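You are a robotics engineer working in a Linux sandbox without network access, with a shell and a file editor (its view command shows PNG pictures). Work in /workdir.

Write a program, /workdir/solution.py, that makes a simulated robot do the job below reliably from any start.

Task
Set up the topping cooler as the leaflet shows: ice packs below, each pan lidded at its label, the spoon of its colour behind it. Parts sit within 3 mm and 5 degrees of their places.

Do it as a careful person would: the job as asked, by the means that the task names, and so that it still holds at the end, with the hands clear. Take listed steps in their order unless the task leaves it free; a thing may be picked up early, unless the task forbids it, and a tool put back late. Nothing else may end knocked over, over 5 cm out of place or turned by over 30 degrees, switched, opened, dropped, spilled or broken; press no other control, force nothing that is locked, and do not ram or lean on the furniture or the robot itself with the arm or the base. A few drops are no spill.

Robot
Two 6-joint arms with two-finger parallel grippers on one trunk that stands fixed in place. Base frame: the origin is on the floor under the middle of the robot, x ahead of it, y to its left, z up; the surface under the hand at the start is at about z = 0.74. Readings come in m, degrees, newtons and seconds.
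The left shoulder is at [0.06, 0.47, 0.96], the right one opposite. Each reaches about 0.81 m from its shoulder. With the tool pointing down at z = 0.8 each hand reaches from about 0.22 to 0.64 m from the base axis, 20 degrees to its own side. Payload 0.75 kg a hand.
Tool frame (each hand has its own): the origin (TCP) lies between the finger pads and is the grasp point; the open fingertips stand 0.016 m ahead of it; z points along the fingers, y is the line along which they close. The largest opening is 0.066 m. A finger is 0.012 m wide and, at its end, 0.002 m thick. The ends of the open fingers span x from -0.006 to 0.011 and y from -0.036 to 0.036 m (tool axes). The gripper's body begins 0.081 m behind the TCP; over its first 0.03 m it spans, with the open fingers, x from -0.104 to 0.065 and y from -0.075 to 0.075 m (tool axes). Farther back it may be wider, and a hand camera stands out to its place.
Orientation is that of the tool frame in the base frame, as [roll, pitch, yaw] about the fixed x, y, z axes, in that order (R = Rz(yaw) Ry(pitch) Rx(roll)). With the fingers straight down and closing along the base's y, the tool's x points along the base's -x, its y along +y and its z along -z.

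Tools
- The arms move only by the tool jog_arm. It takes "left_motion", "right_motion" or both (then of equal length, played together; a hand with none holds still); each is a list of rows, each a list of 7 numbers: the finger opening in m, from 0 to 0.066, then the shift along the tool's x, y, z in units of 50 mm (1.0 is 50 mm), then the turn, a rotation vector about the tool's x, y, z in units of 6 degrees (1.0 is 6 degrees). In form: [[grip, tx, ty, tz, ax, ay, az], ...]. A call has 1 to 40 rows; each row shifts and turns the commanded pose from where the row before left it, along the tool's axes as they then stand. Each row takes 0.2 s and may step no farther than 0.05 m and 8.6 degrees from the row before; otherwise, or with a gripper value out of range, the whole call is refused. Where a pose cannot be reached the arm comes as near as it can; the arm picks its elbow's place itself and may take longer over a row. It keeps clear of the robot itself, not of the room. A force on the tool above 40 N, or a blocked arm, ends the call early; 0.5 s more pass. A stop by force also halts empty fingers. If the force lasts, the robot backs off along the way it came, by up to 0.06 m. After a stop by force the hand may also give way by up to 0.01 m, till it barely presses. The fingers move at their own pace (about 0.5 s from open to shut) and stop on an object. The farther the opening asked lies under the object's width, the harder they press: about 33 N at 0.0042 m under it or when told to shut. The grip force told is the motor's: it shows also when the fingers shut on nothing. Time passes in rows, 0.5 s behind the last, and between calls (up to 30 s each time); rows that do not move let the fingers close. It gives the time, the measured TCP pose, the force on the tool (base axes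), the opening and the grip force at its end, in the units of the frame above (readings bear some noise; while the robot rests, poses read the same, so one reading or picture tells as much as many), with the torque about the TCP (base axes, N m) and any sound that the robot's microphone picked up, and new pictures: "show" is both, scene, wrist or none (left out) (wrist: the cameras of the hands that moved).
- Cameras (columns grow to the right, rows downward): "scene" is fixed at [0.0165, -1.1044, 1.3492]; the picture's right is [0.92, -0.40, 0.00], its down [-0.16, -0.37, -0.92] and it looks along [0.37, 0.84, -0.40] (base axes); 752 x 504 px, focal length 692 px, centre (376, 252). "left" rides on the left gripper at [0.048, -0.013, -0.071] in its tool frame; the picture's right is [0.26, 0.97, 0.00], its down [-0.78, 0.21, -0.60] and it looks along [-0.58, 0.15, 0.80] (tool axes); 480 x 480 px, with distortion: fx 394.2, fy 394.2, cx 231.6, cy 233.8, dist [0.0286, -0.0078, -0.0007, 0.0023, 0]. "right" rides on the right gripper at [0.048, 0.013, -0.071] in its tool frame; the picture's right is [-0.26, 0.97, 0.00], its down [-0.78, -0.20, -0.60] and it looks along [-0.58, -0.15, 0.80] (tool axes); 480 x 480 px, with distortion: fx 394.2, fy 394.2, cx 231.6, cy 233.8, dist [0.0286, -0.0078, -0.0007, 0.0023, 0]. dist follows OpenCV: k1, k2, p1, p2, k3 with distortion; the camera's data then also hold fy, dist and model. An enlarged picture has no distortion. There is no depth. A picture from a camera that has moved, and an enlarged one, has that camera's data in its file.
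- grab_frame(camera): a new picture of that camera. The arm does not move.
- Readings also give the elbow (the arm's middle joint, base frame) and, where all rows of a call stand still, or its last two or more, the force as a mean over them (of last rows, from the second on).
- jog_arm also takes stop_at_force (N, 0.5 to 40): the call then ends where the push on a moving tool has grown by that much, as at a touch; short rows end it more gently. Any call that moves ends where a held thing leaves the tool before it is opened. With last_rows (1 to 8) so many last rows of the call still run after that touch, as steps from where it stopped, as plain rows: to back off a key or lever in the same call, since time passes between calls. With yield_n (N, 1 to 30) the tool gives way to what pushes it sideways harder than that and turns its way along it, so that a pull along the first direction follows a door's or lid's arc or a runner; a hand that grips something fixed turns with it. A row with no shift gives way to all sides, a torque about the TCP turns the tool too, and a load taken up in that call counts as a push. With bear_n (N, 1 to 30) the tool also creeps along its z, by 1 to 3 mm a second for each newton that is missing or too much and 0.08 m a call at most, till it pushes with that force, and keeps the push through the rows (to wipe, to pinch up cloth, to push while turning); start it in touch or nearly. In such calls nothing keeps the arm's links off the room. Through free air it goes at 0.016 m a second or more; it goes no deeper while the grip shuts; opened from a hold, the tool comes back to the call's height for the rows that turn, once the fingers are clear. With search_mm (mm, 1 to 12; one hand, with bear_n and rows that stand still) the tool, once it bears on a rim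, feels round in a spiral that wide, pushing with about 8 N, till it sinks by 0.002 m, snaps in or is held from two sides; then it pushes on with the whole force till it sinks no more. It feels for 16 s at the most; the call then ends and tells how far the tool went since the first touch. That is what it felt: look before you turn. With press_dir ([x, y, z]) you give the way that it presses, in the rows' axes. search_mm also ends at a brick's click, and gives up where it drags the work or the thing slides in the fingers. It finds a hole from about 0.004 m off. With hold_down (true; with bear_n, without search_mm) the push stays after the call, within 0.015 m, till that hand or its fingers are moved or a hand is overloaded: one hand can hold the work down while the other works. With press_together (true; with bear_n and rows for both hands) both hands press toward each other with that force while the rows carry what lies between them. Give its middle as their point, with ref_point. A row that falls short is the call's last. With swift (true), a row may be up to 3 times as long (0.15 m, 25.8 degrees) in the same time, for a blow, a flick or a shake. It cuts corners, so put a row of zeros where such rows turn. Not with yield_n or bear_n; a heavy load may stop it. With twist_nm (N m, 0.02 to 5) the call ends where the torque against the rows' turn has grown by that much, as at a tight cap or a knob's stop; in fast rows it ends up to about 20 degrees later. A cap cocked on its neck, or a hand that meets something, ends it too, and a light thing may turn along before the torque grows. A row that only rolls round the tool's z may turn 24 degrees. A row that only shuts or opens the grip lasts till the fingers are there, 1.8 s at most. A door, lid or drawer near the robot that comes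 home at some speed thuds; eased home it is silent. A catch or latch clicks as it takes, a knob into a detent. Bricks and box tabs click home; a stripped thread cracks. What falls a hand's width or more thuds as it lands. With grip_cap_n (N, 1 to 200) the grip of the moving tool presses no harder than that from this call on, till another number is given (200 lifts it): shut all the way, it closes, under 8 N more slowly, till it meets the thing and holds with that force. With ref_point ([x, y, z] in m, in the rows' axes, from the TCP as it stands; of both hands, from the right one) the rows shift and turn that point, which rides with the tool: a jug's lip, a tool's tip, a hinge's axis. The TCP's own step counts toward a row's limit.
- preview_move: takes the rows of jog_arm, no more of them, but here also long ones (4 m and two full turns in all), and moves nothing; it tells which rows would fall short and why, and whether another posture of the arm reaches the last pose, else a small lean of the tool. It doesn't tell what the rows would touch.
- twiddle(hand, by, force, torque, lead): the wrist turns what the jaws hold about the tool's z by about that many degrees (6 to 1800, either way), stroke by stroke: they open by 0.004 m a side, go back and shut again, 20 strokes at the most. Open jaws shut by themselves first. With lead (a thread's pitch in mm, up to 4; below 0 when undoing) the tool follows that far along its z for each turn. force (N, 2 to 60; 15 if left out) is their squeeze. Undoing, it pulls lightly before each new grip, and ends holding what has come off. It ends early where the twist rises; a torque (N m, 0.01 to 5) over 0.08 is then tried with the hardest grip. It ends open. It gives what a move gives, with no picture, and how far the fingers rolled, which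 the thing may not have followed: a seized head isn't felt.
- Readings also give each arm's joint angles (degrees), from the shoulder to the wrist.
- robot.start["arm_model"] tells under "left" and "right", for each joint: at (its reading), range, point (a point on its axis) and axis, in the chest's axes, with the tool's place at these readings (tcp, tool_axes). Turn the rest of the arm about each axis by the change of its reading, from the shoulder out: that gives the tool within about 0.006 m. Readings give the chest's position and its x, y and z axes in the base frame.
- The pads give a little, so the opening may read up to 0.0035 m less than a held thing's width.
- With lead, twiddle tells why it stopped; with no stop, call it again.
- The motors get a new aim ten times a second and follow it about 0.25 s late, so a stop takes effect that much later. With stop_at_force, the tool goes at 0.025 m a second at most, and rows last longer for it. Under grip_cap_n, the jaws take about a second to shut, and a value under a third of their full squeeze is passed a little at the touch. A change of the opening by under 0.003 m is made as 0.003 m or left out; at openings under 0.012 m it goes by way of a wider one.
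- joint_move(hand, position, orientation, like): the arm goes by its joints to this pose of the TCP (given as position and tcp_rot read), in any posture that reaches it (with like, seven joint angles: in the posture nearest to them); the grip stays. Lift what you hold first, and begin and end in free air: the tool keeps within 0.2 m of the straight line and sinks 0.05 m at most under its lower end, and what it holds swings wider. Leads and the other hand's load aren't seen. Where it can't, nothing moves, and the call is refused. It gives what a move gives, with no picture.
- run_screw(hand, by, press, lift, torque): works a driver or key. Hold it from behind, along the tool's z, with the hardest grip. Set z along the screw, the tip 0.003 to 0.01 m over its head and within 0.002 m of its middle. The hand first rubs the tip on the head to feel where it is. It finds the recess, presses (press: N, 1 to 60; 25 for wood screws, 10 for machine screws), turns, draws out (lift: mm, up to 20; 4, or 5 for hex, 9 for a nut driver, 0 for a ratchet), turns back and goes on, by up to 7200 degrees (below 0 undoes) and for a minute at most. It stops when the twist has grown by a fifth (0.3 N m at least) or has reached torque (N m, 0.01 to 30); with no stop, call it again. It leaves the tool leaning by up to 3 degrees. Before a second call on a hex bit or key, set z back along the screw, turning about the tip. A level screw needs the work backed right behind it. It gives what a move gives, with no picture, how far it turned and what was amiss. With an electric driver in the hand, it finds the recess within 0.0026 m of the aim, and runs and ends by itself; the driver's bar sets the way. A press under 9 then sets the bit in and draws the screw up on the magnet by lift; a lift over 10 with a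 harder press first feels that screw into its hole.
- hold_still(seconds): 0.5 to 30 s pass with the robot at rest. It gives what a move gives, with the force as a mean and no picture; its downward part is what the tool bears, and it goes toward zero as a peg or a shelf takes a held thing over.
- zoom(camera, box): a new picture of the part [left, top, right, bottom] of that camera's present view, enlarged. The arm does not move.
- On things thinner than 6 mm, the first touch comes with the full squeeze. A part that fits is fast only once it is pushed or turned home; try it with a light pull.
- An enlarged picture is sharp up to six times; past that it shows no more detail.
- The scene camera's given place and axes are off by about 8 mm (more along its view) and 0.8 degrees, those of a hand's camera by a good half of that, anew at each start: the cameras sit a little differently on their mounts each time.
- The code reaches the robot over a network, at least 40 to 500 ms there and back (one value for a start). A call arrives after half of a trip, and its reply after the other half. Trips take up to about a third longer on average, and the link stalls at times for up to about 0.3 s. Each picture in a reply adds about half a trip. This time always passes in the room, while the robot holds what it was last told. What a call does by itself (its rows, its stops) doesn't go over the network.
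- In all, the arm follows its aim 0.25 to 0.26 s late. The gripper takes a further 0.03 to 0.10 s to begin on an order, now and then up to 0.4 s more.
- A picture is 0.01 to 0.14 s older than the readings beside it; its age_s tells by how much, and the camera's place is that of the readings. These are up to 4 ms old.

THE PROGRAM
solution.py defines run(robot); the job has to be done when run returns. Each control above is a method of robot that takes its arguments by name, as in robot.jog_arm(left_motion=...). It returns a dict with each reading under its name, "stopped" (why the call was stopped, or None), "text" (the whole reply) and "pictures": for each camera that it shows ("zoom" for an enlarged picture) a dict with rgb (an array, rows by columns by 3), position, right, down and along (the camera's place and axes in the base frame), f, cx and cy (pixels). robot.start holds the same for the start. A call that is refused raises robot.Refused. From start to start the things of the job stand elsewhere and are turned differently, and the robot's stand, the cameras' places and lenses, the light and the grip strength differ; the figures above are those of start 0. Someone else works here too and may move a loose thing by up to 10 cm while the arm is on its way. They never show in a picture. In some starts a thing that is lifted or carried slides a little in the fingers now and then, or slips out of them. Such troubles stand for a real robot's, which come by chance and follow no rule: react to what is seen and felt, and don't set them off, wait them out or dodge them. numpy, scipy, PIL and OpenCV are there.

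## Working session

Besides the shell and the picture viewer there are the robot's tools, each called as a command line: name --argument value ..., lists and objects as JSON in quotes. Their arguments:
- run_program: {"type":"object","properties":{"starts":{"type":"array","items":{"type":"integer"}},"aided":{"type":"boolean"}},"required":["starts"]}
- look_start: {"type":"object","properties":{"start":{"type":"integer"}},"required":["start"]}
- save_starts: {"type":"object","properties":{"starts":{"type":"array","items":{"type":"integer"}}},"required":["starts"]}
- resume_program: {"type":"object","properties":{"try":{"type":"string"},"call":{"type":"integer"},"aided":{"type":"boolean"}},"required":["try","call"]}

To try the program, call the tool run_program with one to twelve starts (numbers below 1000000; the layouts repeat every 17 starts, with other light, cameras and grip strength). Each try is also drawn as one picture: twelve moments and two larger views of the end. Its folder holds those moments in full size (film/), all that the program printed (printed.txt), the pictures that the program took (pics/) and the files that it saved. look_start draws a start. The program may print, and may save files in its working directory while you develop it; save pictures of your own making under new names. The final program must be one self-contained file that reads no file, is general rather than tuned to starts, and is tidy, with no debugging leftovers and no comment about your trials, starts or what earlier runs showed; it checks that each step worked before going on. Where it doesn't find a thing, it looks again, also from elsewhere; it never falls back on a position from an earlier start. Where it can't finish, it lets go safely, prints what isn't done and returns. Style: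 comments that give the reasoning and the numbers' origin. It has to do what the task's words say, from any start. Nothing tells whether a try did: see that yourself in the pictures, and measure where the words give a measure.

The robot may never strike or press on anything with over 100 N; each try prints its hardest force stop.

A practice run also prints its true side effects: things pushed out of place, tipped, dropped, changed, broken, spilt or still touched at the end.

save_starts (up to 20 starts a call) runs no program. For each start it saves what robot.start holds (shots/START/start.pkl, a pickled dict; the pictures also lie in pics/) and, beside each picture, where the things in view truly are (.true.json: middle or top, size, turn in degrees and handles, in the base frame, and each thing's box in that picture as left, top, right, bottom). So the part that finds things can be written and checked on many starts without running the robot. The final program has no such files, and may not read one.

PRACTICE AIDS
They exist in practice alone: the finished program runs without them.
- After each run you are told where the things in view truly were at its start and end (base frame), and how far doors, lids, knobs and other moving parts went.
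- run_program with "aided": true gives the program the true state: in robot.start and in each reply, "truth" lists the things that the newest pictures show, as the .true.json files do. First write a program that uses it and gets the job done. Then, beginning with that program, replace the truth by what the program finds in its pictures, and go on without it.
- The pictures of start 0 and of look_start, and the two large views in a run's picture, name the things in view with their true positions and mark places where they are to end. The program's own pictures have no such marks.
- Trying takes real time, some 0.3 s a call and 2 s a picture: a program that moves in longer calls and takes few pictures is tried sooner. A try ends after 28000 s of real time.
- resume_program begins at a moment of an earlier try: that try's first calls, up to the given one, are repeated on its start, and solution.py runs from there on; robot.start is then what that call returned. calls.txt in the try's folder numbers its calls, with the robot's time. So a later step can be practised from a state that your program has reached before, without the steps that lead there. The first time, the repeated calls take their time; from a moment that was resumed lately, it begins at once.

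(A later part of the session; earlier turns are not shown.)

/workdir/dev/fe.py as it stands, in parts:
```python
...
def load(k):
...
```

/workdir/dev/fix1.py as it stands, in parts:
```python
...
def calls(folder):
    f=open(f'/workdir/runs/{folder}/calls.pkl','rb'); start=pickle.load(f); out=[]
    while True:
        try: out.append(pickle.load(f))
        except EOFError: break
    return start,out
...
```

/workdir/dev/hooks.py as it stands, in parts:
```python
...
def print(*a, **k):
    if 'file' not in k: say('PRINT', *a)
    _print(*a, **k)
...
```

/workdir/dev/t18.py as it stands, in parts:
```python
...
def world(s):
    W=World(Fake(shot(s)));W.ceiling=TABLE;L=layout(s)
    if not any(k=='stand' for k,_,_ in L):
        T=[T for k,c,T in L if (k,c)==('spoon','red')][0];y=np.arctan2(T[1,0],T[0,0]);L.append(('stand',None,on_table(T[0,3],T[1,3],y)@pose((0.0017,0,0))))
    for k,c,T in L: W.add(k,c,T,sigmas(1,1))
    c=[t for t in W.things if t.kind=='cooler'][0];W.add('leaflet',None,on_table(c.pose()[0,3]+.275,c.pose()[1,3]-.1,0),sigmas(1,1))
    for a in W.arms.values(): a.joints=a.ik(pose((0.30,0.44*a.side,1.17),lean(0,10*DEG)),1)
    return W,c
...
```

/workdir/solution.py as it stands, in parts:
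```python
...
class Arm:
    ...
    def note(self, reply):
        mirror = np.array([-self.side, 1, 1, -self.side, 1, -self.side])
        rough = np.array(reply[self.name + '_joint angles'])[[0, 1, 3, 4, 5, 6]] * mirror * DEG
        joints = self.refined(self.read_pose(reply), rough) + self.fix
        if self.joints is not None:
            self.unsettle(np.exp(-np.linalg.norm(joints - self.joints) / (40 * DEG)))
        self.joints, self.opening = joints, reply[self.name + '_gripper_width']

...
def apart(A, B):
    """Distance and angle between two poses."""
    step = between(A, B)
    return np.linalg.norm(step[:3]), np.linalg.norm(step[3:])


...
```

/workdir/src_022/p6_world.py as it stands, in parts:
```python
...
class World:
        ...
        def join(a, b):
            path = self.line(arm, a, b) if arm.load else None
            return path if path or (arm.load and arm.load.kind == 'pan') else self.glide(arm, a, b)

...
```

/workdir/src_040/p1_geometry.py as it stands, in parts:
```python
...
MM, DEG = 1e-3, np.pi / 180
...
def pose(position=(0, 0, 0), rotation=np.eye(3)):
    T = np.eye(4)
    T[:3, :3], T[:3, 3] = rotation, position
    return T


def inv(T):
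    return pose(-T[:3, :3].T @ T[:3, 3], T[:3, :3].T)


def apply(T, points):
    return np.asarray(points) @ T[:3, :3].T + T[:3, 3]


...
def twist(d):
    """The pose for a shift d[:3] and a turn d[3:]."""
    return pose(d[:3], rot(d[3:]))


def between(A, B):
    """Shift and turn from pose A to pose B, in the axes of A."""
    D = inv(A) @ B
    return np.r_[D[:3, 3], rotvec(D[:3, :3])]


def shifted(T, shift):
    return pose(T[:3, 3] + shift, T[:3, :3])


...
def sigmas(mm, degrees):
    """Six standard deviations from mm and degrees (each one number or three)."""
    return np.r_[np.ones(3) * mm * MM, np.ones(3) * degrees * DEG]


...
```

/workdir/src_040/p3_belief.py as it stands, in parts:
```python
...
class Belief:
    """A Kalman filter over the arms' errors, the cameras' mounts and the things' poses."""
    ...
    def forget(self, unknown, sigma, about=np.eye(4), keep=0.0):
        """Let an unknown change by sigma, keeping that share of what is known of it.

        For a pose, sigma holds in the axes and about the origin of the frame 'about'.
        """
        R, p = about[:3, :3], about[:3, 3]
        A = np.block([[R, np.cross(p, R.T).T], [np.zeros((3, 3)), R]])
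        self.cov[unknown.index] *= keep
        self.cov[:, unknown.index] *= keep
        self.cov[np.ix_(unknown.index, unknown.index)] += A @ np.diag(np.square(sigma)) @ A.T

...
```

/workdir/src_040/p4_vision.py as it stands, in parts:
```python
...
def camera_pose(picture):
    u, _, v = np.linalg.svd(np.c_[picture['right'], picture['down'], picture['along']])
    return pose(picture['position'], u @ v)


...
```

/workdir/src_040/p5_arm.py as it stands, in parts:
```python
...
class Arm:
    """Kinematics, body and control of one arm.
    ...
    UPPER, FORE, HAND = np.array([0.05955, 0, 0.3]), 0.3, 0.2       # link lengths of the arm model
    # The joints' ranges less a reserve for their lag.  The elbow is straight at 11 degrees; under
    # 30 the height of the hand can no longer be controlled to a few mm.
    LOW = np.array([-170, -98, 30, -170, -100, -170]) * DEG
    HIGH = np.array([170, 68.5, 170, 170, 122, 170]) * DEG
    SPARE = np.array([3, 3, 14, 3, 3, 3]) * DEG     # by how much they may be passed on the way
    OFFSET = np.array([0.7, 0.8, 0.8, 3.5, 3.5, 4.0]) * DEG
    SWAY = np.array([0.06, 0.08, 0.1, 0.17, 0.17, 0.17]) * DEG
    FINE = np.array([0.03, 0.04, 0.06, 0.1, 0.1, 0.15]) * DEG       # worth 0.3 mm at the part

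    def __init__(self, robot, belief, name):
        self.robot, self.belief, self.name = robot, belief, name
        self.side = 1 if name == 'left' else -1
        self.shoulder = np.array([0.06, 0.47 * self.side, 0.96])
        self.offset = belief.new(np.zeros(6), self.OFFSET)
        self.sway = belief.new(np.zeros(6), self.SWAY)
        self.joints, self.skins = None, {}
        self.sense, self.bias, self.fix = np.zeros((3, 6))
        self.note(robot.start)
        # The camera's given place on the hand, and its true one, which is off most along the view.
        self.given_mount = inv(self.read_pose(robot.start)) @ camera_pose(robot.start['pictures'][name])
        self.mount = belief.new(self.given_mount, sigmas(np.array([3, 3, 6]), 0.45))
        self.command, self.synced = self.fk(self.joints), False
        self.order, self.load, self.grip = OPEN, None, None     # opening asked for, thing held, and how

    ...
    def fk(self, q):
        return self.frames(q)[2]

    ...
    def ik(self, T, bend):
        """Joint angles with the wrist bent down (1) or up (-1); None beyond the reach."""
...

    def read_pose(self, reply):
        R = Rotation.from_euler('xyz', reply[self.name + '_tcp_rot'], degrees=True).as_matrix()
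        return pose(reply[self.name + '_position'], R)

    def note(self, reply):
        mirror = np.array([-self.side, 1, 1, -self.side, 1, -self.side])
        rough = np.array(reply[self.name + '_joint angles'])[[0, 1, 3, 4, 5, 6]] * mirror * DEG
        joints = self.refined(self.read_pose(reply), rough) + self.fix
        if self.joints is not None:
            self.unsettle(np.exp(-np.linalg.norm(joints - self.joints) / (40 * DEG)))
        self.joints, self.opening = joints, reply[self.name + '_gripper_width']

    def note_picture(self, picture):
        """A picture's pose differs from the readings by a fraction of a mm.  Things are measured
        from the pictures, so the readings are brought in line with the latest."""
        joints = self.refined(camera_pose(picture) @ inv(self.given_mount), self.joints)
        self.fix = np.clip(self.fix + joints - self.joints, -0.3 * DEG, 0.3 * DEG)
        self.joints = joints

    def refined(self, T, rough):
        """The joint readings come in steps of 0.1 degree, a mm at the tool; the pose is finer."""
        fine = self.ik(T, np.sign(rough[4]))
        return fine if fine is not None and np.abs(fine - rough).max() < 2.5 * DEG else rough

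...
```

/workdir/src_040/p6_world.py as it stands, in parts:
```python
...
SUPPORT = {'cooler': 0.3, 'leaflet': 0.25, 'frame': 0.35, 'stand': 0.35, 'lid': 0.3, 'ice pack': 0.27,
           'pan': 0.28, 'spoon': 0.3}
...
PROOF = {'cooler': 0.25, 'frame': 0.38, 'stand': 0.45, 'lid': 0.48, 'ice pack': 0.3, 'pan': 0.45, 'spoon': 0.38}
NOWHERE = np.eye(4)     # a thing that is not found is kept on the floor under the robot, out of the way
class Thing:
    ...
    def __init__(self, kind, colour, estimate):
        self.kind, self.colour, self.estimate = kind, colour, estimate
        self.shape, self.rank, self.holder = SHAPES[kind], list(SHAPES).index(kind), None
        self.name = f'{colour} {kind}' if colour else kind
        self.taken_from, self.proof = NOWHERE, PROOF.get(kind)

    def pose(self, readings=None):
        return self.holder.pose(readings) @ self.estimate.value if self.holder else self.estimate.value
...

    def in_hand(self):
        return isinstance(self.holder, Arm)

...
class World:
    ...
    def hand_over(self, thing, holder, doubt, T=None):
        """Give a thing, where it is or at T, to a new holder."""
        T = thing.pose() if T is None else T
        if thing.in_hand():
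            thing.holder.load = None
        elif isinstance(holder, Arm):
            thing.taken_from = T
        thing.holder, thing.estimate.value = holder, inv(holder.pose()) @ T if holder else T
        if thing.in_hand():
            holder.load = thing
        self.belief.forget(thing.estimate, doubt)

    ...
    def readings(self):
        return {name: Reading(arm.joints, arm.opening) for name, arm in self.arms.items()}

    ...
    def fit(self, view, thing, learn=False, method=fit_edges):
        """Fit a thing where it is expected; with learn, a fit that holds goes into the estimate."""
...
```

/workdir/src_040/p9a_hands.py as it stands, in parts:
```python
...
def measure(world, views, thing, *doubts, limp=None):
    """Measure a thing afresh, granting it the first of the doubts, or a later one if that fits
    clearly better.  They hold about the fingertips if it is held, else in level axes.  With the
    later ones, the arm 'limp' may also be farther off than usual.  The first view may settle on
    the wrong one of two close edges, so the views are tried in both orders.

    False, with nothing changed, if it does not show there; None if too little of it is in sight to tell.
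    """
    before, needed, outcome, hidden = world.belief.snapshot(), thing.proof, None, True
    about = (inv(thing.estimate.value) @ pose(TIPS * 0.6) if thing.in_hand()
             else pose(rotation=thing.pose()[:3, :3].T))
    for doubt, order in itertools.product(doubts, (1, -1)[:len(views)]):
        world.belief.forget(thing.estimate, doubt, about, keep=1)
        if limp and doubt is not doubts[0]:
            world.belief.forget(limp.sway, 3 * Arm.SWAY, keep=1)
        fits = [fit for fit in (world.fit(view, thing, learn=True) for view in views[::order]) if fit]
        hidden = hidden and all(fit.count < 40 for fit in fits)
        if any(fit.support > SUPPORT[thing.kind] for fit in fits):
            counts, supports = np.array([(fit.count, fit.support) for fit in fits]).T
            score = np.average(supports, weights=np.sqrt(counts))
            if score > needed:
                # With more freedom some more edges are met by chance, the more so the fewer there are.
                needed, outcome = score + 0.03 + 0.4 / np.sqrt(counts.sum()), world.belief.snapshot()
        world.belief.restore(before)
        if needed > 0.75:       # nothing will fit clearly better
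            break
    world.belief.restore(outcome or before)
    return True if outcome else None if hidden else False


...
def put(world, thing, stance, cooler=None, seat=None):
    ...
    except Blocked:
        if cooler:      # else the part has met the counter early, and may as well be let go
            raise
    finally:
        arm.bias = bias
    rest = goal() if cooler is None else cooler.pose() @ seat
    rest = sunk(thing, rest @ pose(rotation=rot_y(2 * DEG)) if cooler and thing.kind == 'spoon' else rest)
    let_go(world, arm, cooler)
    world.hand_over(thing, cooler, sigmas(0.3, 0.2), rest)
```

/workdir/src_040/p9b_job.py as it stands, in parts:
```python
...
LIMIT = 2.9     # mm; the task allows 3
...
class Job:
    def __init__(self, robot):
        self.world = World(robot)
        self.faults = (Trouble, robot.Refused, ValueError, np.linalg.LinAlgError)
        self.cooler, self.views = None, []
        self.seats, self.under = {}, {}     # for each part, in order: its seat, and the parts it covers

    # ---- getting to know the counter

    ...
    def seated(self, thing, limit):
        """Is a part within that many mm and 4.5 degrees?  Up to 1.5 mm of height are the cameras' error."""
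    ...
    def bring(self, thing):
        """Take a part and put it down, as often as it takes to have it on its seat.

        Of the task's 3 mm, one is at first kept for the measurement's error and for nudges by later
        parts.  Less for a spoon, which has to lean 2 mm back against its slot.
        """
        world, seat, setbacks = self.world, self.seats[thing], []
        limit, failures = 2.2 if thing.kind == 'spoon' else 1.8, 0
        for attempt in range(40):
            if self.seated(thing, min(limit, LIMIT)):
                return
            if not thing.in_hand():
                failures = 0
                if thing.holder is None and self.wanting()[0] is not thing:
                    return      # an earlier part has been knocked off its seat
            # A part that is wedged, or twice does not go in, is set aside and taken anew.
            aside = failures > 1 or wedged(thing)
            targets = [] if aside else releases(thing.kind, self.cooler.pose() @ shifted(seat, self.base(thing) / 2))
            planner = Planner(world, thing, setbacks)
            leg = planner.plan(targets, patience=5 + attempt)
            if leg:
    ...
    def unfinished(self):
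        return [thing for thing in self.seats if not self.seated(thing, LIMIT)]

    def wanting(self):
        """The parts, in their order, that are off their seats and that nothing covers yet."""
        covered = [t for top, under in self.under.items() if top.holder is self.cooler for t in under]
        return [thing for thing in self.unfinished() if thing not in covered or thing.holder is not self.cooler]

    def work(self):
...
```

```bash
cd /workdir && python3 - <<'EOF'
import re
def sub(path, old, new):
    s=open(path).read(); assert s.count(old)==1,(path,old,s.count(old)); open(path,'w').write(s.replace(old,new))

sub('src/p1_geometry.py','''def shifted(T, shift):''','''def adjoint(T):
    """The matrix that takes a small shift and turn from the axes of T to those that T is given in."""
    R, p = T[:3, :3], T[:3, 3]
    return np.block([[R, np.cross(p, R.T).T], [np.zeros((3, 3)), R]])


def shifted(T, shift):''')
sub('src/p3_belief.py','''        R, p = about[:3, :3], about[:3, 3]
        A = np.block([[R, np.cross(p, R.T).T], [np.zeros((3, 3)), R]])
''','''        A = adjoint(about)
''')
sub('src/p5_arm.py','''        self.sense, self.bias, self.fix = np.zeros((3, 6))
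''','''        self.sense, self.bias = np.zeros((2, 6))
        self.fix, self.fix_cov = np.zeros(12), np.diag(np.r_[sigmas(1.5, 0.15), sigmas(1, 0.15)] ** 2)
''')
sub('src/p5_arm.py','''        joints = self.refined(self.read_pose(reply), rough) + self.fix
''','''        self.read = self.read_pose(reply)
        joints = self.refined(self.read @ twist(self.leverage() @ self.fix), rough)
''')
sub('src/p5_arm.py','''    def note_picture(self, picture):
        """A picture's pose differs from the readings by a fraction of a mm.  Things are measured
        from the pictures, so the readings are brought in line with the latest."""
        joints = self.refined(camera_pose(picture) @ inv(self.given_mount), self.joints)
        self.fix = np.clip(self.fix + joints - self.joints, -0.3 * DEG, 0.3 * DEG)
        self.joints = joints
''','''    def leverage(self):
        """How a small shift and turn of the base, and one of the tool, move the read pose."""
        return np.c_[adjoint(inv(self.read)), np.eye(6)]

    def note_picture(self, picture):
        """The pose that comes with a picture is up to 3 mm off the read one, as if base and tool
        were a little displaced.  Things are measured from the pictures, so that displacement is
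        learnt (as fix) and added to the readings."""
        T, J = camera_pose(picture) @ inv(self.given_mount), self.leverage()
        gain = self.fix_cov @ J.T @ np.linalg.inv(J @ self.fix_cov @ J.T + self.SCATTER)
        self.fix = self.fix + gain @ (between(self.read, T) - J @ self.fix)
        self.fix_cov = self.fix_cov - gain @ J @ self.fix_cov
        self.joints = self.refined(T, self.joints)
''')
sub('src/p5_arm.py','''    FINE = np.array([0.03, 0.04, 0.06, 0.1, 0.1, 0.15]) * DEG       # worth 0.3 mm at the part
''','''    FINE = np.array([0.03, 0.04, 0.06, 0.1, 0.1, 0.15]) * DEG       # worth 0.3 mm at the part
    SCATTER = np.diag(sigmas(0.2, 0.04) ** 2)       # between a reading and a picture's pose, at rest
''')
sub('src/p5_arm.py','''        self.joints, self.skins = None, {}
''','''        self.read, self.joints, self.skins = None, None, {}
''')
sub('src/p5_arm.py','''inv(self.read_pose(robot.start)) @ camera_pose''','''inv(self.read) @ camera_pose''')
sub('src/p5_arm.py','''    def read_pose(self, reply):
        R = Rotation.from_euler('xyz', reply[self.name + '_tcp_rot'], degrees=True).as_matrix()
        return pose(reply[self.name + '_position'], R)

''','')
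sub('src/p5_arm.py','''        self.read = self.read_pose(reply)
''','''        R = Rotation.from_euler('xyz', reply[self.name + '_tcp_rot'], degrees=True).as_matrix()
        self.read = pose(reply[self.name + '_position'], R)
''')

# a seated part cannot sink
sub('src/p6_world.py','''        self.taken_from, self.proof = NOWHERE, PROOF.get(kind)
''','''        self.taken_from, self.proof = NOWHERE, PROOF.get(kind)
        self.lowest = -np.inf       # the least height that its seat leaves it
''')
sub('src/p6_world.py','''    def in_hand(self):
''','''    def height(self):
        """That of its middle, in the holder's axes."""
        return apply(self.estimate.value, self.shape.middle)[2]

    def in_hand(self):
''')
sub('src/p6_world.py','''        if thing.in_hand():
            holder.load = thing
        self.belief.forget(thing.estimate, doubt)
''','''        if thing.in_hand():
            holder.load = thing
        thing.lowest = -np.inf
        self.belief.forget(thing.estimate, doubt)
''')
sub('src/p9a_hands.py','''        if any(fit.support > SUPPORT[thing.kind] for fit in fits):
''','''        if any(fit.support > SUPPORT[thing.kind] for fit in fits) and thing.height() > thing.lowest:
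''')
sub('src/p9a_hands.py','''    world.hand_over(thing, cooler, sigmas(0.3, 0.2), rest)
''','''    world.hand_over(thing, cooler, sigmas(0.3, 0.2), rest)
    if cooler:      # a fit that sinks it by more than the cameras' error has taken the wrong edges
        thing.lowest = thing.height() - 2 * MM
''')
EOF
sed -n 118,150p src/p5_arm.py; grep -n "read_pose" src/*.py dev/hooks.py dev/e8.py
```

```text
    # ---- readings

    def note(self, reply):
        mirror = np.array([-self.side, 1, 1, -self.side, 1, -self.side])
        rough = np.array(reply[self.name + '_joint angles'])[[0, 1, 3, 4, 5, 6]] * mirror * DEG
        R = Rotation.from_euler('xyz', reply[self.name + '_tcp_rot'], degrees=True).as_matrix()
        self.read = pose(reply[self.name + '_position'], R)
        joints = self.refined(self.read @ twist(self.leverage() @ self.fix), rough)
        if self.joints is not None:
            self.unsettle(np.exp(-np.linalg.norm(joints - self.joints) / (40 * DEG)))
        self.joints, self.opening = joints, reply[self.name + '_gripper_width']

    def leverage(self):
        """How a small shift and turn of the base, and one of the tool, move the read pose."""
        return np.c_[adjoint(inv(self.read)), np.eye(6)]

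    def note_picture(self, picture):
        """The pose that comes with a picture is up to 3 mm off the read one, as if base and tool
        were a little displaced.  Things are measured from the pictures, so that displacement is
        learnt (as fix) and added to the readings."""
        T, J = camera_pose(picture) @ inv(self.given_mount), self.leverage()
        gain = self.fix_cov @ J.T @ np.linalg.inv(J @ self.fix_cov @ J.T + self.SCATTER)
        self.fix = self.fix + gain @ (between(self.read, T) - J @ self.fix)
        self.fix_cov = self.fix_cov - gain @ J @ self.fix_cov
        self.joints = self.refined(T, self.joints)

    def refined(self, T, rough):
        """The joint readings come in steps of 0.1 degree, a mm at the tool; the pose is finer."""
        fine = self.ik(T, np.sign(rough[4]))
        return fine if fine is not None and np.abs(fine - rough).max() < 2.5 * DEG else rough

    def unsettle(self, keep):
        self.sway.value = self.sway.value * keep
```

```bash
cd /workdir && cat > dev/fix5.py <<'EOF'
import sys, os, glob; sys.path.insert(0,'/workdir/dev')
from fix2 import *
D=pickle.load(open('/workdir/dev/fixdata.pkl','rb'))
start,_=calls('041_start103')
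class R: pass
r=R(); r.start=start
arms={n:S.Arm(r,S.Belief(),n) for n in('left','right')}
out=[]
for f,d in D.items():
  for name,(T0,rows,gm) in d.items():
    arm=arms[name]; mirror=np.array([-arm.side,1,1,-arm.side,1,-arm.side])
    for n,t,T,P,bend,ja in rows:
        rough=np.array(ja)[[0,1,3,4,5,6]]*mirror*S.DEG
        a,b=arm.ik(T,np.sign(rough[4])),arm.ik(P,np.sign(rough[4]))
        out.append((rough[2]/S.DEG,abs(rough[4])/S.DEG,*[np.abs(x-rough).max()/S.DEG if x is not None else 99 for x in (a,b)],*[np.linalg.norm(arm.fk(rough)[:3,3]-X[:3,3])*1000 for X in (T,P)]))
o=np.array(out)
for lo,hi in((0,28),(28,34),(34,45),(45,180)):
    c=o[(o[:,0]>=lo)&(o[:,0]<hi)]
    if len(c): print(lo,hi,len(c),'\n',np.percentile(c[:,2:],[50,90,99,100],axis=0).T,'over 2.5:',(c[:,2:4]>2.5).sum(0))
EOF
python3 dev/fix5.py
```

```text
0 28 1 
 [[0.22 0.22 0.22 0.22]
 [1.82 1.82 1.82 1.82]
 [0.21 0.21 0.21 0.21]
 [1.48 1.48 1.48 1.48]] over 2.5: [0 0]
28 34 34 
 [[0.14 0.26 0.34 0.34]
 [0.57 1.44 1.67 1.68]
 [0.66 0.94 1.09 1.13]
 [1.45 2.41 2.87 2.94]] over 2.5: [0 0]
34 45 386 
 [[0.12 0.23 0.3  0.38]
 [0.42 0.97 1.59 1.76]
 [0.56 0.9  1.17 1.34]
 [1.16 2.06 2.58 3.67]] over 2.5: [0 0]
45 180 3637 
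 [[0.1  0.18 0.31 1.05]
 [0.18 0.6  1.05 1.83]
 [0.5  0.79 1.07 1.3 ]
 [0.88 1.95 2.55 3.74]] over 2.5: [0 0]
```

```bash
cd /workdir && diff -r src_040 src | grep -c '^[<>]' && diff -r src_040 src | head -120; cmp solution.py dev/final_040.py && echo "solution.py is still the tested build"
```

```text
52
diff -r src_040/p1_geometry.py src/p1_geometry.py
96a97,102
> def adjoint(T):
>     """The matrix that takes a small shift and turn from the axes of T to those that T is given in."""
>     R, p = T[:3, :3], T[:3, 3]
>     return np.block([[R, np.cross(p, R.T).T], [np.zeros((3, 3)), R]])
> 
> 
diff -r src_040/p3_belief.py src/p3_belief.py
33,34c33
<         R, p = about[:3, :3], about[:3, 3]
<         A = np.block([[R, np.cross(p, R.T).T], [np.zeros((3, 3)), R]])
---
>         A = adjoint(about)
diff -r src_040/p5_arm.py src/p5_arm.py
22a23
>     SCATTER = np.diag(sigmas(0.2, 0.04) ** 2)       # between a reading and a picture's pose, at rest
30,31c31,33
<         self.joints, self.skins = None, {}
<         self.sense, self.bias, self.fix = np.zeros((3, 6))
---
>         self.read, self.joints, self.skins = None, None, {}
>         self.sense, self.bias = np.zeros((2, 6))
>         self.fix, self.fix_cov = np.zeros(12), np.diag(np.r_[sigmas(1.5, 0.15), sigmas(1, 0.15)] ** 2)
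34c36
<         self.given_mount = inv(self.read_pose(robot.start)) @ camera_pose(robot.start['pictures'][name])
---
>         self.given_mount = inv(self.read) @ camera_pose(robot.start['pictures'][name])
118,121d119
<     def read_pose(self, reply):
<         R = Rotation.from_euler('xyz', reply[self.name + '_tcp_rot'], degrees=True).as_matrix()
<         return pose(reply[self.name + '_position'], R)
< 
125c123,125
<         joints = self.refined(self.read_pose(reply), rough) + self.fix
---
>         R = Rotation.from_euler('xyz', reply[self.name + '_tcp_rot'], degrees=True).as_matrix()
>         self.read = pose(reply[self.name + '_position'], R)
>         joints = self.refined(self.read @ twist(self.leverage() @ self.fix), rough)
129a130,133
>     def leverage(self):
>         """How a small shift and turn of the base, and one of the tool, move the read pose."""
>         return np.c_[adjoint(inv(self.read)), np.eye(6)]
> 
131,135c135,142
<         """A picture's pose differs from the readings by a fraction of a mm.  Things are measured
<         from the pictures, so the readings are brought in line with the latest."""
<         joints = self.refined(camera_pose(picture) @ inv(self.given_mount), self.joints)
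<         self.fix = np.clip(self.fix + joints - self.joints, -0.3 * DEG, 0.3 * DEG)
<         self.joints = joints
---
>         """The pose that comes with a picture is up to 3 mm off the read one, as if base and tool
>         were a little displaced.  Things are measured from the pictures, so that displacement is
>         learnt (as fix) and added to the readings."""
>         T, J = camera_pose(picture) @ inv(self.given_mount), self.leverage()
>         gain = self.fix_cov @ J.T @ np.linalg.inv(J @ self.fix_cov @ J.T + self.SCATTER)
>         self.fix = self.fix + gain @ (between(self.read, T) - J @ self.fix)
>         self.fix_cov = self.fix_cov - gain @ J @ self.fix_cov
>         self.joints = self.refined(T, self.joints)
diff -r src_040/p6_world.py src/p6_world.py
18a19
>         self.lowest = -np.inf       # the least height that its seat leaves it
25a27,30
>     def height(self):
>         """That of its middle, in the holder's axes."""
>         return apply(self.estimate.value, self.shape.middle)[2]
> 
70a76
>         thing.lowest = -np.inf
diff -r src_040/p9a_hands.py src/p9a_hands.py
27c27
<         if any(fit.support > SUPPORT[thing.kind] for fit in fits):
---
>         if any(fit.support > SUPPORT[thing.kind] for fit in fits) and thing.height() > thing.lowest:
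274a275,276
>     if cooler:      # a fit that sinks it by more than the cameras' error has taken the wrong edges
>         thing.lowest = thing.height() - 2 * MM
solution.py is still the tested build
```

```bash
cd /workdir && python3 - <<'EOF'
def sub(path, old, new):
    s=open(path).read(); assert s.count(old)==1,(path,old,s.count(old)); open(path,'w').write(s.replace(old,new))
p='src/p9b_job.py'
sub(p,'''        self.seats, self.under = {}, {}     # for each part, in order: its seat, and the parts it covers
''','''        self.seats, self.under = {}, {}     # for each part, in order: its seat, and the parts it covers
        self.limits = {}                    # for each seated part: how many mm off it may get before it is redone
''')
sub(p,'''            if self.seated(thing, min(limit, LIMIT)):
                return
''','''            if self.seated(thing, min(limit, LIMIT)):
                self.limits[thing] = min(limit + 0.5, LIMIT)    # one look differs from the next by less
                return
''')
sub(p,'''        return [thing for thing in self.unfinished() if thing not in covered or thing.holder is not self.cooler]
''','''        return [thing for thing in self.seats if thing.holder is not self.cooler
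                or not (thing in covered or self.seated(thing, self.limits.get(thing, LIMIT)))]
''')
EOF
./build.sh e8 && python3 -c "
import ast;ast.parse(open('solution.py').read())" && cat > dev/fix6.py <<'EOF'
import sys; sys.path.insert(0,'/workdir/dev')
from fix1 import calls
import types, glob, numpy as np
N=types.ModuleType('N'); exec(''.join(open(f).read() for f in sorted(glob.glob('/workdir/src/p[1-9]*.py'))),N.__dict__)
start,cs=calls('041_start118')
class R: pass
r=R(); r.start=start; B=N.Belief(); arms={n:N.Arm(r,B,n) for n in('left','right')}; e=[]
for kind,kw,rep in cs:
    if rep is None: continue
    if 'left_position' in rep:
        for a in arms.values(): a.note(rep)
    if kw.get('camera') in arms:
        a=arms[kw['camera']]; before=a.fk(a.joints); a.note_picture(list(rep['pictures'].values())[0]); e.append(N.apart(before,a.fk(a.joints))[0]*1000)
print(len(e),np.percentile(e,[50,90,99,100]).round(2))
EOF
python3 dev/fix6.py; cat dev/sum.sh dev/bad.sh
```

```text
258 [0.31 0.59 1.19 2.22]
#!/bin/bash
for d in /workdir/runs/$1_start${2:-*}; do echo "=== $d"; grep -E "^LEG|OFF|FIND|FOUND|PRINT|STOPPED|SOUND|REFUSED|MOVED|END|Error" $d/log.txt | sed -E 's/ g=[0-9.]+//; s/ q=\[[^]]*\]//g; s/array//; s/  +/ /g; s/ call//; s/tilt=//g; s/ 0\.7[0-9]* *\]/]/g' | cut -c1-${3:-150}; done
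#!/bin/bash
for d in /workdir/runs/$1_start${2:-*}; do echo "=== $d $(grep -c '^LEG' $d/log.txt) legs"; grep -E "FIND|FOUND|PRINT|STOPPED|SOUND|REFUSED|MOVED|END|Error" $d/log.txt | sed -E 's/array//; s/  +/ /g' | uniq -c | cut -c5-${3:-170} | head -${4:-14}; done
```

run_program --starts '[118,120,117,103,124,125]' --aided true

```text
start 118: the program ran to its end; ended at 1339 s after 739 calls; force stops 0; side effects: none; picture: runs/042_start118/film.png
truly, at the start (base frame, m): ice pack middle [0.346, 0.156, 0.75], turned -109.0 degrees; ice pack middle [0.496, 0.196, 0.75], turned -65.0 degrees; pan frame middle [0.756, 0.268, 0.746], turned 155.0 degrees; strawberry pan middle [0.392, -0.456, 0.77], turned 145.0 degrees; topping lid middle [0.633, -0.221, 0.753], turned -76.0 degrees; red topping spoon middle [0.466, 0.349, 0.81], turned -96.0 degrees; blueberry pan middle [0.442, -0.225, 0.77], turned -103.0 degrees; topping lid middle [0.64, -0.327, 0.753], turned -90.0 degrees; blue topping spoon middle [0.51, 0.345, 0.81], turned -96.0 degrees; chocolate chip pan middle [0.471, -0.33, 0.77], turned -84.0 degrees; topping lid middle [0.538, -0.484, 0.753], turned -70.0 degrees; brown topping spoon middle [0.421, 0.354, 0.81], turned -96.0 degrees; topping cooler middle [0.544, -0.03, 0.776], turned -90.0 degrees; spoon drying stand middle [0.461, 0.35, 0.765], turned -96.0 degrees
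truly, at the end (base frame, m): pan frame middle [0.531, -0.03, 0.804], turned 90.0 degrees; strawberry pan middle [0.53, 0.049, 0.806], turned -90.0 degrees; topping lid middle [0.531, -0.03, 0.843], turned -90.0 degrees; red topping spoon middle [0.622, 0.05, 0.821], turned -90.0 degrees; blueberry pan middle [0.53, -0.03, 0.806], turned -90.0 degrees; topping lid middle [0.531, 0.049, 0.843], turned -90.0 degrees; blue topping spoon middle [0.622, -0.03, 0.821], turned -90.0 degrees; chocolate chip pan middle [0.532, -0.108, 0.806], turned -90.0 degrees; topping lid middle [0.531, -0.108, 0.843], turned 90.0 degrees; brown topping spoon middle [0.622, -0.11, 0.821], turned -90.0 degrees; spoon drying stand middle [0.458, 0.35, 0.765], turned -96.0 degrees
something is in the way of the right hand; trying again

start 120: the program ran to its end; ended at 1608 s after 1034 calls; force stops 0; side effects: none; picture: runs/042_start120/film.png
truly, at the start (base frame, m): ice pack middle [0.362, 0.096, 0.75], turned 37.0 degrees; ice pack middle [0.483, 0.197, 0.75], turned -103.0 degrees; pan frame middle [0.763, 0.309, 0.746], turned 44.0 degrees; strawberry pan middle [0.473, -0.423, 0.77], turned -73.0 degrees; topping lid middle [0.633, -0.228, 0.753], turned -88.0 degrees; red topping spoon middle [0.458, 0.324, 0.81], turned -104.0 degrees; blueberry pan middle [0.5, -0.212, 0.77], turned -92.0 degrees; topping lid middle [0.641, -0.336, 0.753], turned -92.0 degrees; blue topping spoon middle [0.501, 0.313, 0.81], turned -104.0 degrees; chocolate chip pan middle [0.477, -0.319, 0.77], turned -89.0 degrees; topping lid middle [0.751, -0.422, 0.753], turned -89.0 degrees; brown topping spoon middle [0.414, 0.335, 0.81], turned -104.0 degrees;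 topping cooler middle [0.544, -0.03, 0.776], turned -90.0 degrees; spoon drying stand middle [0.453, 0.325, 0.765], turned -104.0 degrees
truly, at the end (base frame, m): pan frame middle [0.53, -0.03, 0.804], turned -90.0 degrees; strawberry pan middle [0.531, 0.049, 0.806], turned 90.0 degrees; topping lid middle [0.53, -0.11, 0.843], turned -90.0 degrees; red topping spoon middle [0.622, 0.05, 0.821], turned -90.0 degrees; blueberry pan middle [0.531, -0.031, 0.806], turned -90.0 degrees; topping lid middle [0.53, -0.031, 0.843], turned -90.0 degrees; blue topping spoon middle [0.621, -0.029, 0.821], turned -90.0 degrees; chocolate chip pan middle [0.53, -0.11, 0.806], turned -90.0 degrees; topping lid middle [0.531, 0.049, 0.843], turned -90.0 degrees; brown topping spoon middle [0.622, -0.11, 0.821], turned -90.0 degrees; spoon drying stand middle [0.452, 0.325, 0.765], turned -104.0 degrees

start 117: the program ran to its end; ended at 1537 s after 738 calls; force stops 0; side effects: none; picture: runs/042_start117/film.png
truly, at the start (base frame, m): ice pack middle [0.374, 0.29, 0.75], turned -120.0 degrees; ice pack middle [0.485, 0.332, 0.75], turned -107.0 degrees; pan frame middle [0.774, 0.5, 0.746], turned -54.0 degrees; strawberry pan middle [0.352, -0.266, 0.77], turned 105.0 degrees; topping lid middle [0.649, -0.082, 0.753], turned -67.0 degrees; red topping spoon middle [0.484, 0.484, 0.81], turned -77.0 degrees; blueberry pan middle [0.436, -0.07, 0.77], turned -103.0 degrees; topping lid middle [0.664, -0.179, 0.753], turned -90.0 degrees; blue topping spoon middle [0.528, 0.494, 0.81], turned -77.0 degrees; chocolate chip pan middle [0.494, -0.201, 0.77], turned -81.0 degrees; topping lid middle [0.638, -0.307, 0.753], turned 156.0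 degrees; brown topping spoon middle [0.441, 0.473, 0.81], turned -77.0 degrees; topping cooler middle [0.544, 0.12, 0.776], turned -90.0 degrees
truly, at the end (base frame, m): pan frame middle [0.53, 0.12, 0.804], turned -90.0 degrees; strawberry pan middle [0.529, 0.199, 0.806], turned 90.0 degrees; topping lid middle [0.53, 0.121, 0.843], turned 90.0 degrees; red topping spoon middle [0.622, 0.2, 0.821], turned -90.0 degrees; blueberry pan middle [0.53, 0.121, 0.806], turned -90.0 degrees; topping lid middle [0.53, 0.199, 0.843], turned 90.0 degrees; blue topping spoon middle [0.622, 0.12, 0.821], turned -90.0 degrees; chocolate chip pan middle [0.53, 0.042, 0.806], turned 90.0 degrees; topping lid middle [0.53, 0.043, 0.843], turned 90.0 degrees; brown topping spoon middle [0.622, 0.041, 0.821], turned -90.0 degrees; spoon drying stand middle [0.48, 0.483, 0.765], turned -77.0 degrees
the brown pan is not where it was; trying again

start 103: the program ran to its end; ended at 1835 s after 694 calls; force stops 0; side effects: none; picture: runs/042_start103/film.png
truly, at the start (base frame, m): ice pack middle [0.362, 0.096, 0.75], turned 37.0 degrees; ice pack middle [0.483, 0.197, 0.75], turned -103.0 degrees; pan frame middle [0.763, 0.309, 0.746], turned 44.0 degrees; strawberry pan middle [0.473, -0.423, 0.77], turned -73.0 degrees; topping lid middle [0.633, -0.228, 0.753], turned -88.0 degrees; red topping spoon middle [0.458, 0.324, 0.81], turned -104.0 degrees; blueberry pan middle [0.5, -0.212, 0.77], turned -92.0 degrees; topping lid middle [0.641, -0.336, 0.753], turned -92.0 degrees; blue topping spoon middle [0.501, 0.313, 0.81], turned -104.0 degrees; chocolate chip pan middle [0.477, -0.319, 0.77], turned -89.0 degrees; topping lid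 middle [0.751, -0.422, 0.753], turned -89.0 degrees; brown topping spoon middle [0.414, 0.335, 0.81], turned -104.0 degrees; topping cooler middle [0.544, -0.03, 0.776], turned -90.0 degrees; spoon drying stand middle [0.453, 0.325, 0.765], turned -104.0 degrees
truly, at the end (base frame, m): ice pack middle [0.5, -0.101, 0.762], turned 91.0 degrees; ice pack middle [0.499, 0.014, 0.762], turned 91.0 degrees; pan frame middle [0.499, -0.045, 0.804], turned -89.0 degrees; strawberry pan middle [0.473, -0.423, 0.77], turned -73.0 degrees; topping lid middle [0.633, -0.228, 0.753], turned -89.0 degrees; red topping spoon middle [0.458, 0.324, 0.81], turned -104.0 degrees; blueberry pan middle [0.522, -0.209, 0.767], turned -89.0 degrees; topping lid middle [0.641, -0.336, 0.753], turned -92.0 degrees; blue topping spoon middle [0.501, 0.313, 0.81], turned -104.0 degrees; chocolate chip pan middle [0.499, -0.125, 0.806], turned -90.0 degrees; topping lid middle [0.751, -0.422, 0.753], turned -89.0 degrees; brown topping spoon middle [0.414, 0.335, 0.81], turned -104.0 degrees; spoon drying stand middle [0.453, 0.325, 0.765], turned -104.0 degrees
the blue pan was missed by the fingers; trying again
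the blue pan was missed by the fingers; trying again
the blue pan was missed by the fingers; trying again
the blue pan was missed by the fingers; trying again
the right arm was stopped (row 1 (row 1: the arm can't take that pose from this posture; short by 0.0 m and 4.0 degrees)); trying again
the blue pan was missed by the fingers; trying again
the blue pan was missed by the fingers; trying again
the blue pan was missed by the fingers; trying again
Giving up: no hand can take the blue pan
Not done, as they are not in their places: blue pan, red pan, lid, lid, lid, brown spoon, blue spoon, red spoon

start 124: the program ran to its end; ended at 2096 s after 1067 calls; force stops 0; side effects: none; picture: runs/042_start124/film.png
truly, at the start (base frame, m): ice pack middle [0.416, 0.336, 0.75], turned -91.0 degrees; ice pack middle [0.527, 0.368, 0.75], turned -67.0 degrees; pan frame middle [0.749, 0.438, 0.746], turned 160.0 degrees; strawberry pan middle [0.5, -0.309, 0.77], turned -94.0 degrees; topping lid middle [0.604, -0.085, 0.753], turned -92.0 degrees; red topping spoon middle [0.419, 0.508, 0.81], turned -95.0 degrees; blueberry pan middle [0.452, -0.067, 0.77], turned -99.0 degrees; topping lid middle [0.642, -0.17, 0.753], turned -96.0 degrees; blue topping spoon middle [0.464, 0.504, 0.81], turned -95.0 degrees; chocolate chip pan middle [0.482, -0.186, 0.77], turned -73.0 degrees; topping lid middle [0.719, -0.289, 0.753], turned -72.0 degrees; brown topping spoon middle [0.374, 0.512, 0.81], turned -95.0 degrees; topping cooler middle [0.544, 0.12, 0.776], turned -90.0 degrees
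truly, at the end (base frame, m): pan frame middle [0.514, 0.133, 0.804], turned -98.0 degrees; strawberry pan middle [0.525, 0.21, 0.806], turned 81.0 degrees; topping lid middle [0.502, 0.054, 0.843], turned -99.0 degrees; red topping spoon middle [0.616, 0.196, 0.821], turned -99.0 degrees; blueberry pan middle [0.514, 0.132, 0.806], turned -99.0 degrees; topping lid middle [0.513, 0.132, 0.843], turned -99.0 degrees; blue topping spoon middle [0.604, 0.117, 0.821], turned -99.0 degrees; chocolate chip pan middle [0.502, 0.055, 0.806], turned 81.0 degrees; topping lid middle [0.525, 0.21, 0.843], turned 82.0 degrees; brown topping spoon middle [0.593, 0.041, 0.821], turned -99.0 degrees; spoon drying stand middle [0.414, 0.507, 0.765], turned -94.0 degrees
the red pan has slipped out of the fingers; trying again
the red pan is not where it was; trying again
the red pan has slipped out of the fingers; trying again

start 125: the program ran to its end; ended at 1196 s after 721 calls; force stops 0; side effects: none; picture: runs/042_start125/film.png
truly, at the start (base frame, m): ice pack middle [0.477, 0.283, 0.75], turned -92.0 degrees; ice pack middle [0.552, 0.251, 0.75], turned -90.0 degrees; pan frame middle [0.767, 0.318, 0.746], turned -166.0 degrees; strawberry pan middle [0.434, -0.382, 0.77], turned -67.0 degrees; topping lid middle [0.586, -0.181, 0.753], turned -104.0 degrees; red topping spoon middle [0.495, 0.428, 0.81], turned -92.0 degrees; blueberry pan middle [0.395, -0.176, 0.77], turned -88.0 degrees; topping lid middle [0.623, -0.293, 0.753], turned -87.0 degrees; blue topping spoon middle [0.54, 0.426, 0.81], turned -92.0 degrees; chocolate chip pan middle [0.426, -0.268, 0.77], turned -79.0 degrees; topping lid middle [0.7, -0.4, 0.753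], turned -95.0 degrees; brown topping spoon middle [0.45, 0.429, 0.81], turned -92.0 degrees; topping cooler middle [0.544, 0.02, 0.776], turned -90.0 degrees
truly, at the end (base frame, m): pan frame middle [0.51, 0.037, 0.804], turned -90.0 degrees; strawberry pan middle [0.511, 0.115, 0.806], turned -90.0 degrees; topping lid middle [0.509, -0.043, 0.843], turned -90.0 degrees; red topping spoon middle [0.603, 0.115, 0.821], turned -89.0 degrees; blueberry pan middle [0.509, 0.037, 0.806], turned 89.0 degrees; topping lid middle [0.51, 0.037, 0.843], turned -90.0 degrees; blue topping spoon middle [0.602, 0.036, 0.821], turned -90.0 degrees; chocolate chip pan middle [0.509, -0.043, 0.806], turned -90.0 degrees; topping lid middle [0.511, 0.116, 0.843], turned -90.0 degrees; brown topping spoon middle [0.602, -0.043, 0.821], turned -90.0 degrees; spoon drying stand middle [0.49, 0.428, 0.765], turned -92.0 degrees
```

```bash
cd /workdir && cp dev/final_040.py solution.py && dev/sum.sh 042 103 170 | sed -n 1,70p
```

```text
=== /workdir/runs/042_start103
LEG drag 50 cooler [ 0.544 -0.019] [ 0.511 -0.034] 2 right c=0.3 10F {'name': 'topping cooler', 'centre': [0.544, -0.03,], 'size': [0.262, 0.18, 0.072], 'yaw': -90.0, 'ti
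LEG dragged True 68 [ 0.514 -0.037] 1.86853679854702 [([0.513, -0.047,], -89.0, 0), ([0.82, -0.121, 0.873], -89.0, 0)]
LEG 72 t=209 ice pack right at [0.36 0.101] c=0.6 20F -> seat [ 0.501 -0.095] c=0.3 20F (3s)
 OFF right ice pack [-2. -2.1 -0.1] 0.1 TRUE (([-1.1, -2.7, 0. ]), 0.0, 0)
LEG 116 t=287 ice pack right at [ 0.5 -0.097] c=0.3 10F -> seat [ 0.502 -0.095] c=0.3 10F (3s)
 OFF right ice pack [-0.8 2. -0.1] 0.1 TRUE (([1., 1., 0.]), 1.0, 0)
LEG 152 t=336 ice pack left at [0.48 0.205] c=1.4 20F -> seat [0.498 0.02] c=0.5 20F (2s)
 OFF left ice pack [ 0.2 0.5 -0.1] 0.4 TRUE (([0., 1., 0.]), 0.0, 0)
LEG 195 t=406 frame left at [0.755 0.324] c=0.8 30F -> spot [0.4 0.2] c=0.6 30F (3s)
LEG 218 t=448 frame left at [0.4 0.199] c=0.4 30F -> seat [ 0.499 -0.037] c=0.7 30F (3s)
 OFF left frame [-0.6 0. -0.1] 0.2 TRUE (([0., 0., 0.]), 0.0, 0)
LEG 257 t=511 brown pan right at [ 0.485 -0.309] c=0.3 10F -> seat [ 0.502 -0.116] c=0.3 10F (1s)
 OFF right brown pan [-1.4 -1.5 0.2] 0.9 TRUE (([-1., -1., 0.]), 0.0, 0)
LEG none 297 blue pan
LEG drag 297 blue pan [ 0.505 -0.203] [ 0.462 -0.228] -1 right c=51.1 21F {'name': 'topping cooler', 'centre': [0.513, -0.047,], 'size': [0.262, 0.18, 0.072], 'yaw': -90.
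PRINT the blue pan was missed by the fingers; trying again
FIND 318 blue pan [ 0.506 -0.199]
FOUND 354 blue pan [ 0.488 -0.22] 4 [-0.009 0.98 0.201] None [([0.483, -0.23,], -85.0, 78)] 108s
LEG none 354 blue pan
LEG drag 354 blue pan [ 0.485 -0.191] [ 0.407 -0.236] 4 right c=51.2 59F {'name': 'topping cooler', 'centre': [0.513, -0.044,], 'size': [0.262, 0.18, 0.072], 'yaw': -89.0
PRINT the blue pan was missed by the fingers; trying again
FIND 370 blue pan [ 0.485 -0.19]
FOUND 406 blue pan [ 0.49 -0.22] 7 [0.002 0.978 0.21 ] None [([0.486, -0.229,], -85.0, 78)] 98s
LEG none 406 blue pan
LEG drag 406 blue pan [ 0.487 -0.191] [ 0.409 -0.236] 7 right c=51.9 59 {'name': 'topping cooler', 'centre': [0.513, -0.044,], 'size': [0.262, 0.18, 0.072], 'yaw': -89.0,
PRINT the blue pan was missed by the fingers; trying again
FIND 422 blue pan [ 0.487 -0.188]
FOUND 458 blue pan [ 0.495 -0.216] 7 [0.006 0.977 0.214] None [([0.489, -0.225,], -85.0, 78)] 86s
LEG none 458 blue pan
LEG drag 458 blue pan [ 0.492 -0.186] [ 0.414 -0.231] 7 right c=52.1 59 {'name': 'topping cooler', 'centre': [0.513, -0.044,], 'size': [0.262, 0.18, 0.072], 'yaw': -89.0,
PRINT the blue pan was missed by the fingers; trying again
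FIND 476 blue pan [ 0.491 -0.184]
FOUND 512 blue pan [ 0.499 -0.209] 5 [-0.002 0.98 0.198] None [([0.493, -0.22,], -86.0, 78)] 95s
LEG none 512 blue pan
LEG drag 512 blue pan [ 0.496 -0.18] [ 0.451 -0.258] 5 right c=52.1 59 {'name': 'topping cooler', 'centre': [0.513, -0.044,], 'size': [0.262, 0.18, 0.072], 'yaw': -89.0, 
PRINT the right arm was stopped (row 1 (row 1: the arm can't take that pose from this posture; short by 0.0 m and 4.0 degrees)); trying again
LEG none 531 blue pan
LEG drag 531 blue pan [ 0.493 -0.181] [ 0.415 -0.226] 6 right c=52.2 59F {'name': 'topping cooler', 'centre': [0.513, -0.044,], 'size': [0.262, 0.18, 0.072], 'yaw': -89.0
LEG dragged False 534 [ 0.502 -0.172] -0.23033302240671963 [([0.496, -0.212,], -92.0, 78)]
LEG none 534 blue pan
LEG drag 534 blue pan [ 0.502 -0.172] [ 0.424 -0.217] 0 right c=52.5 60F {'name': 'topping cooler', 'centre': [0.513, -0.044,], 'size': [0.262, 0.18, 0.072], 'yaw': -89.0
PRINT the blue pan was missed by the fingers; trying again
FIND 556 blue pan [ 0.503 -0.171]
FOUND 592 blue pan [ 0.509 -0.201] 3 [0.003 0.977 0.213] None [([0.505, -0.211,], -89.0, 78)] 112s
LEG none 592 blue pan
LEG drag 592 blue pan [ 0.508 -0.171] [ 0.43 -0.216] 3 right c=51.3 59 {'name': 'topping cooler', 'centre': [0.513, -0.044,], 'size': [0.262, 0.18, 0.072], 'yaw': -89.0, 
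PRINT the blue pan was missed by the fingers; trying again
FIND 607 blue pan [ 0.508 -0.171]
FOUND 643 blue pan [ 0.523 -0.198] -2 [-0.016 0.976 0.216] None [([0.518, -0.209,], -89.0, 78)] 118s
LEG none 643 blue pan
LEG drag 643 blue pan [ 0.522 -0.169] [ 0.444 -0.214] -2 right c=51.5 58F {'name': 'topping cooler', 'centre': [0.513, -0.044,], 'size': [0.262, 0.18, 0.072], 'yaw': -89.
PRINT the blue pan was missed by the fingers; trying again
FIND 658 blue pan [ 0.521 -0.169]
FOUND 694 blue pan [ 0.526 -0.198] 0 [-0.007 0.987 0.163] None [([0.522, -0.209,], -89.0, 78)] 147s
LEG none 694 blue pan
PRINT Giving up: no hand can take the blue pan
PRINT Not done, as they are not in their places: blue pan, red pan, lid, lid, lid, brown spoon, blue spoon, red spoon
END 694 1835.1 1566.6284086704254
```

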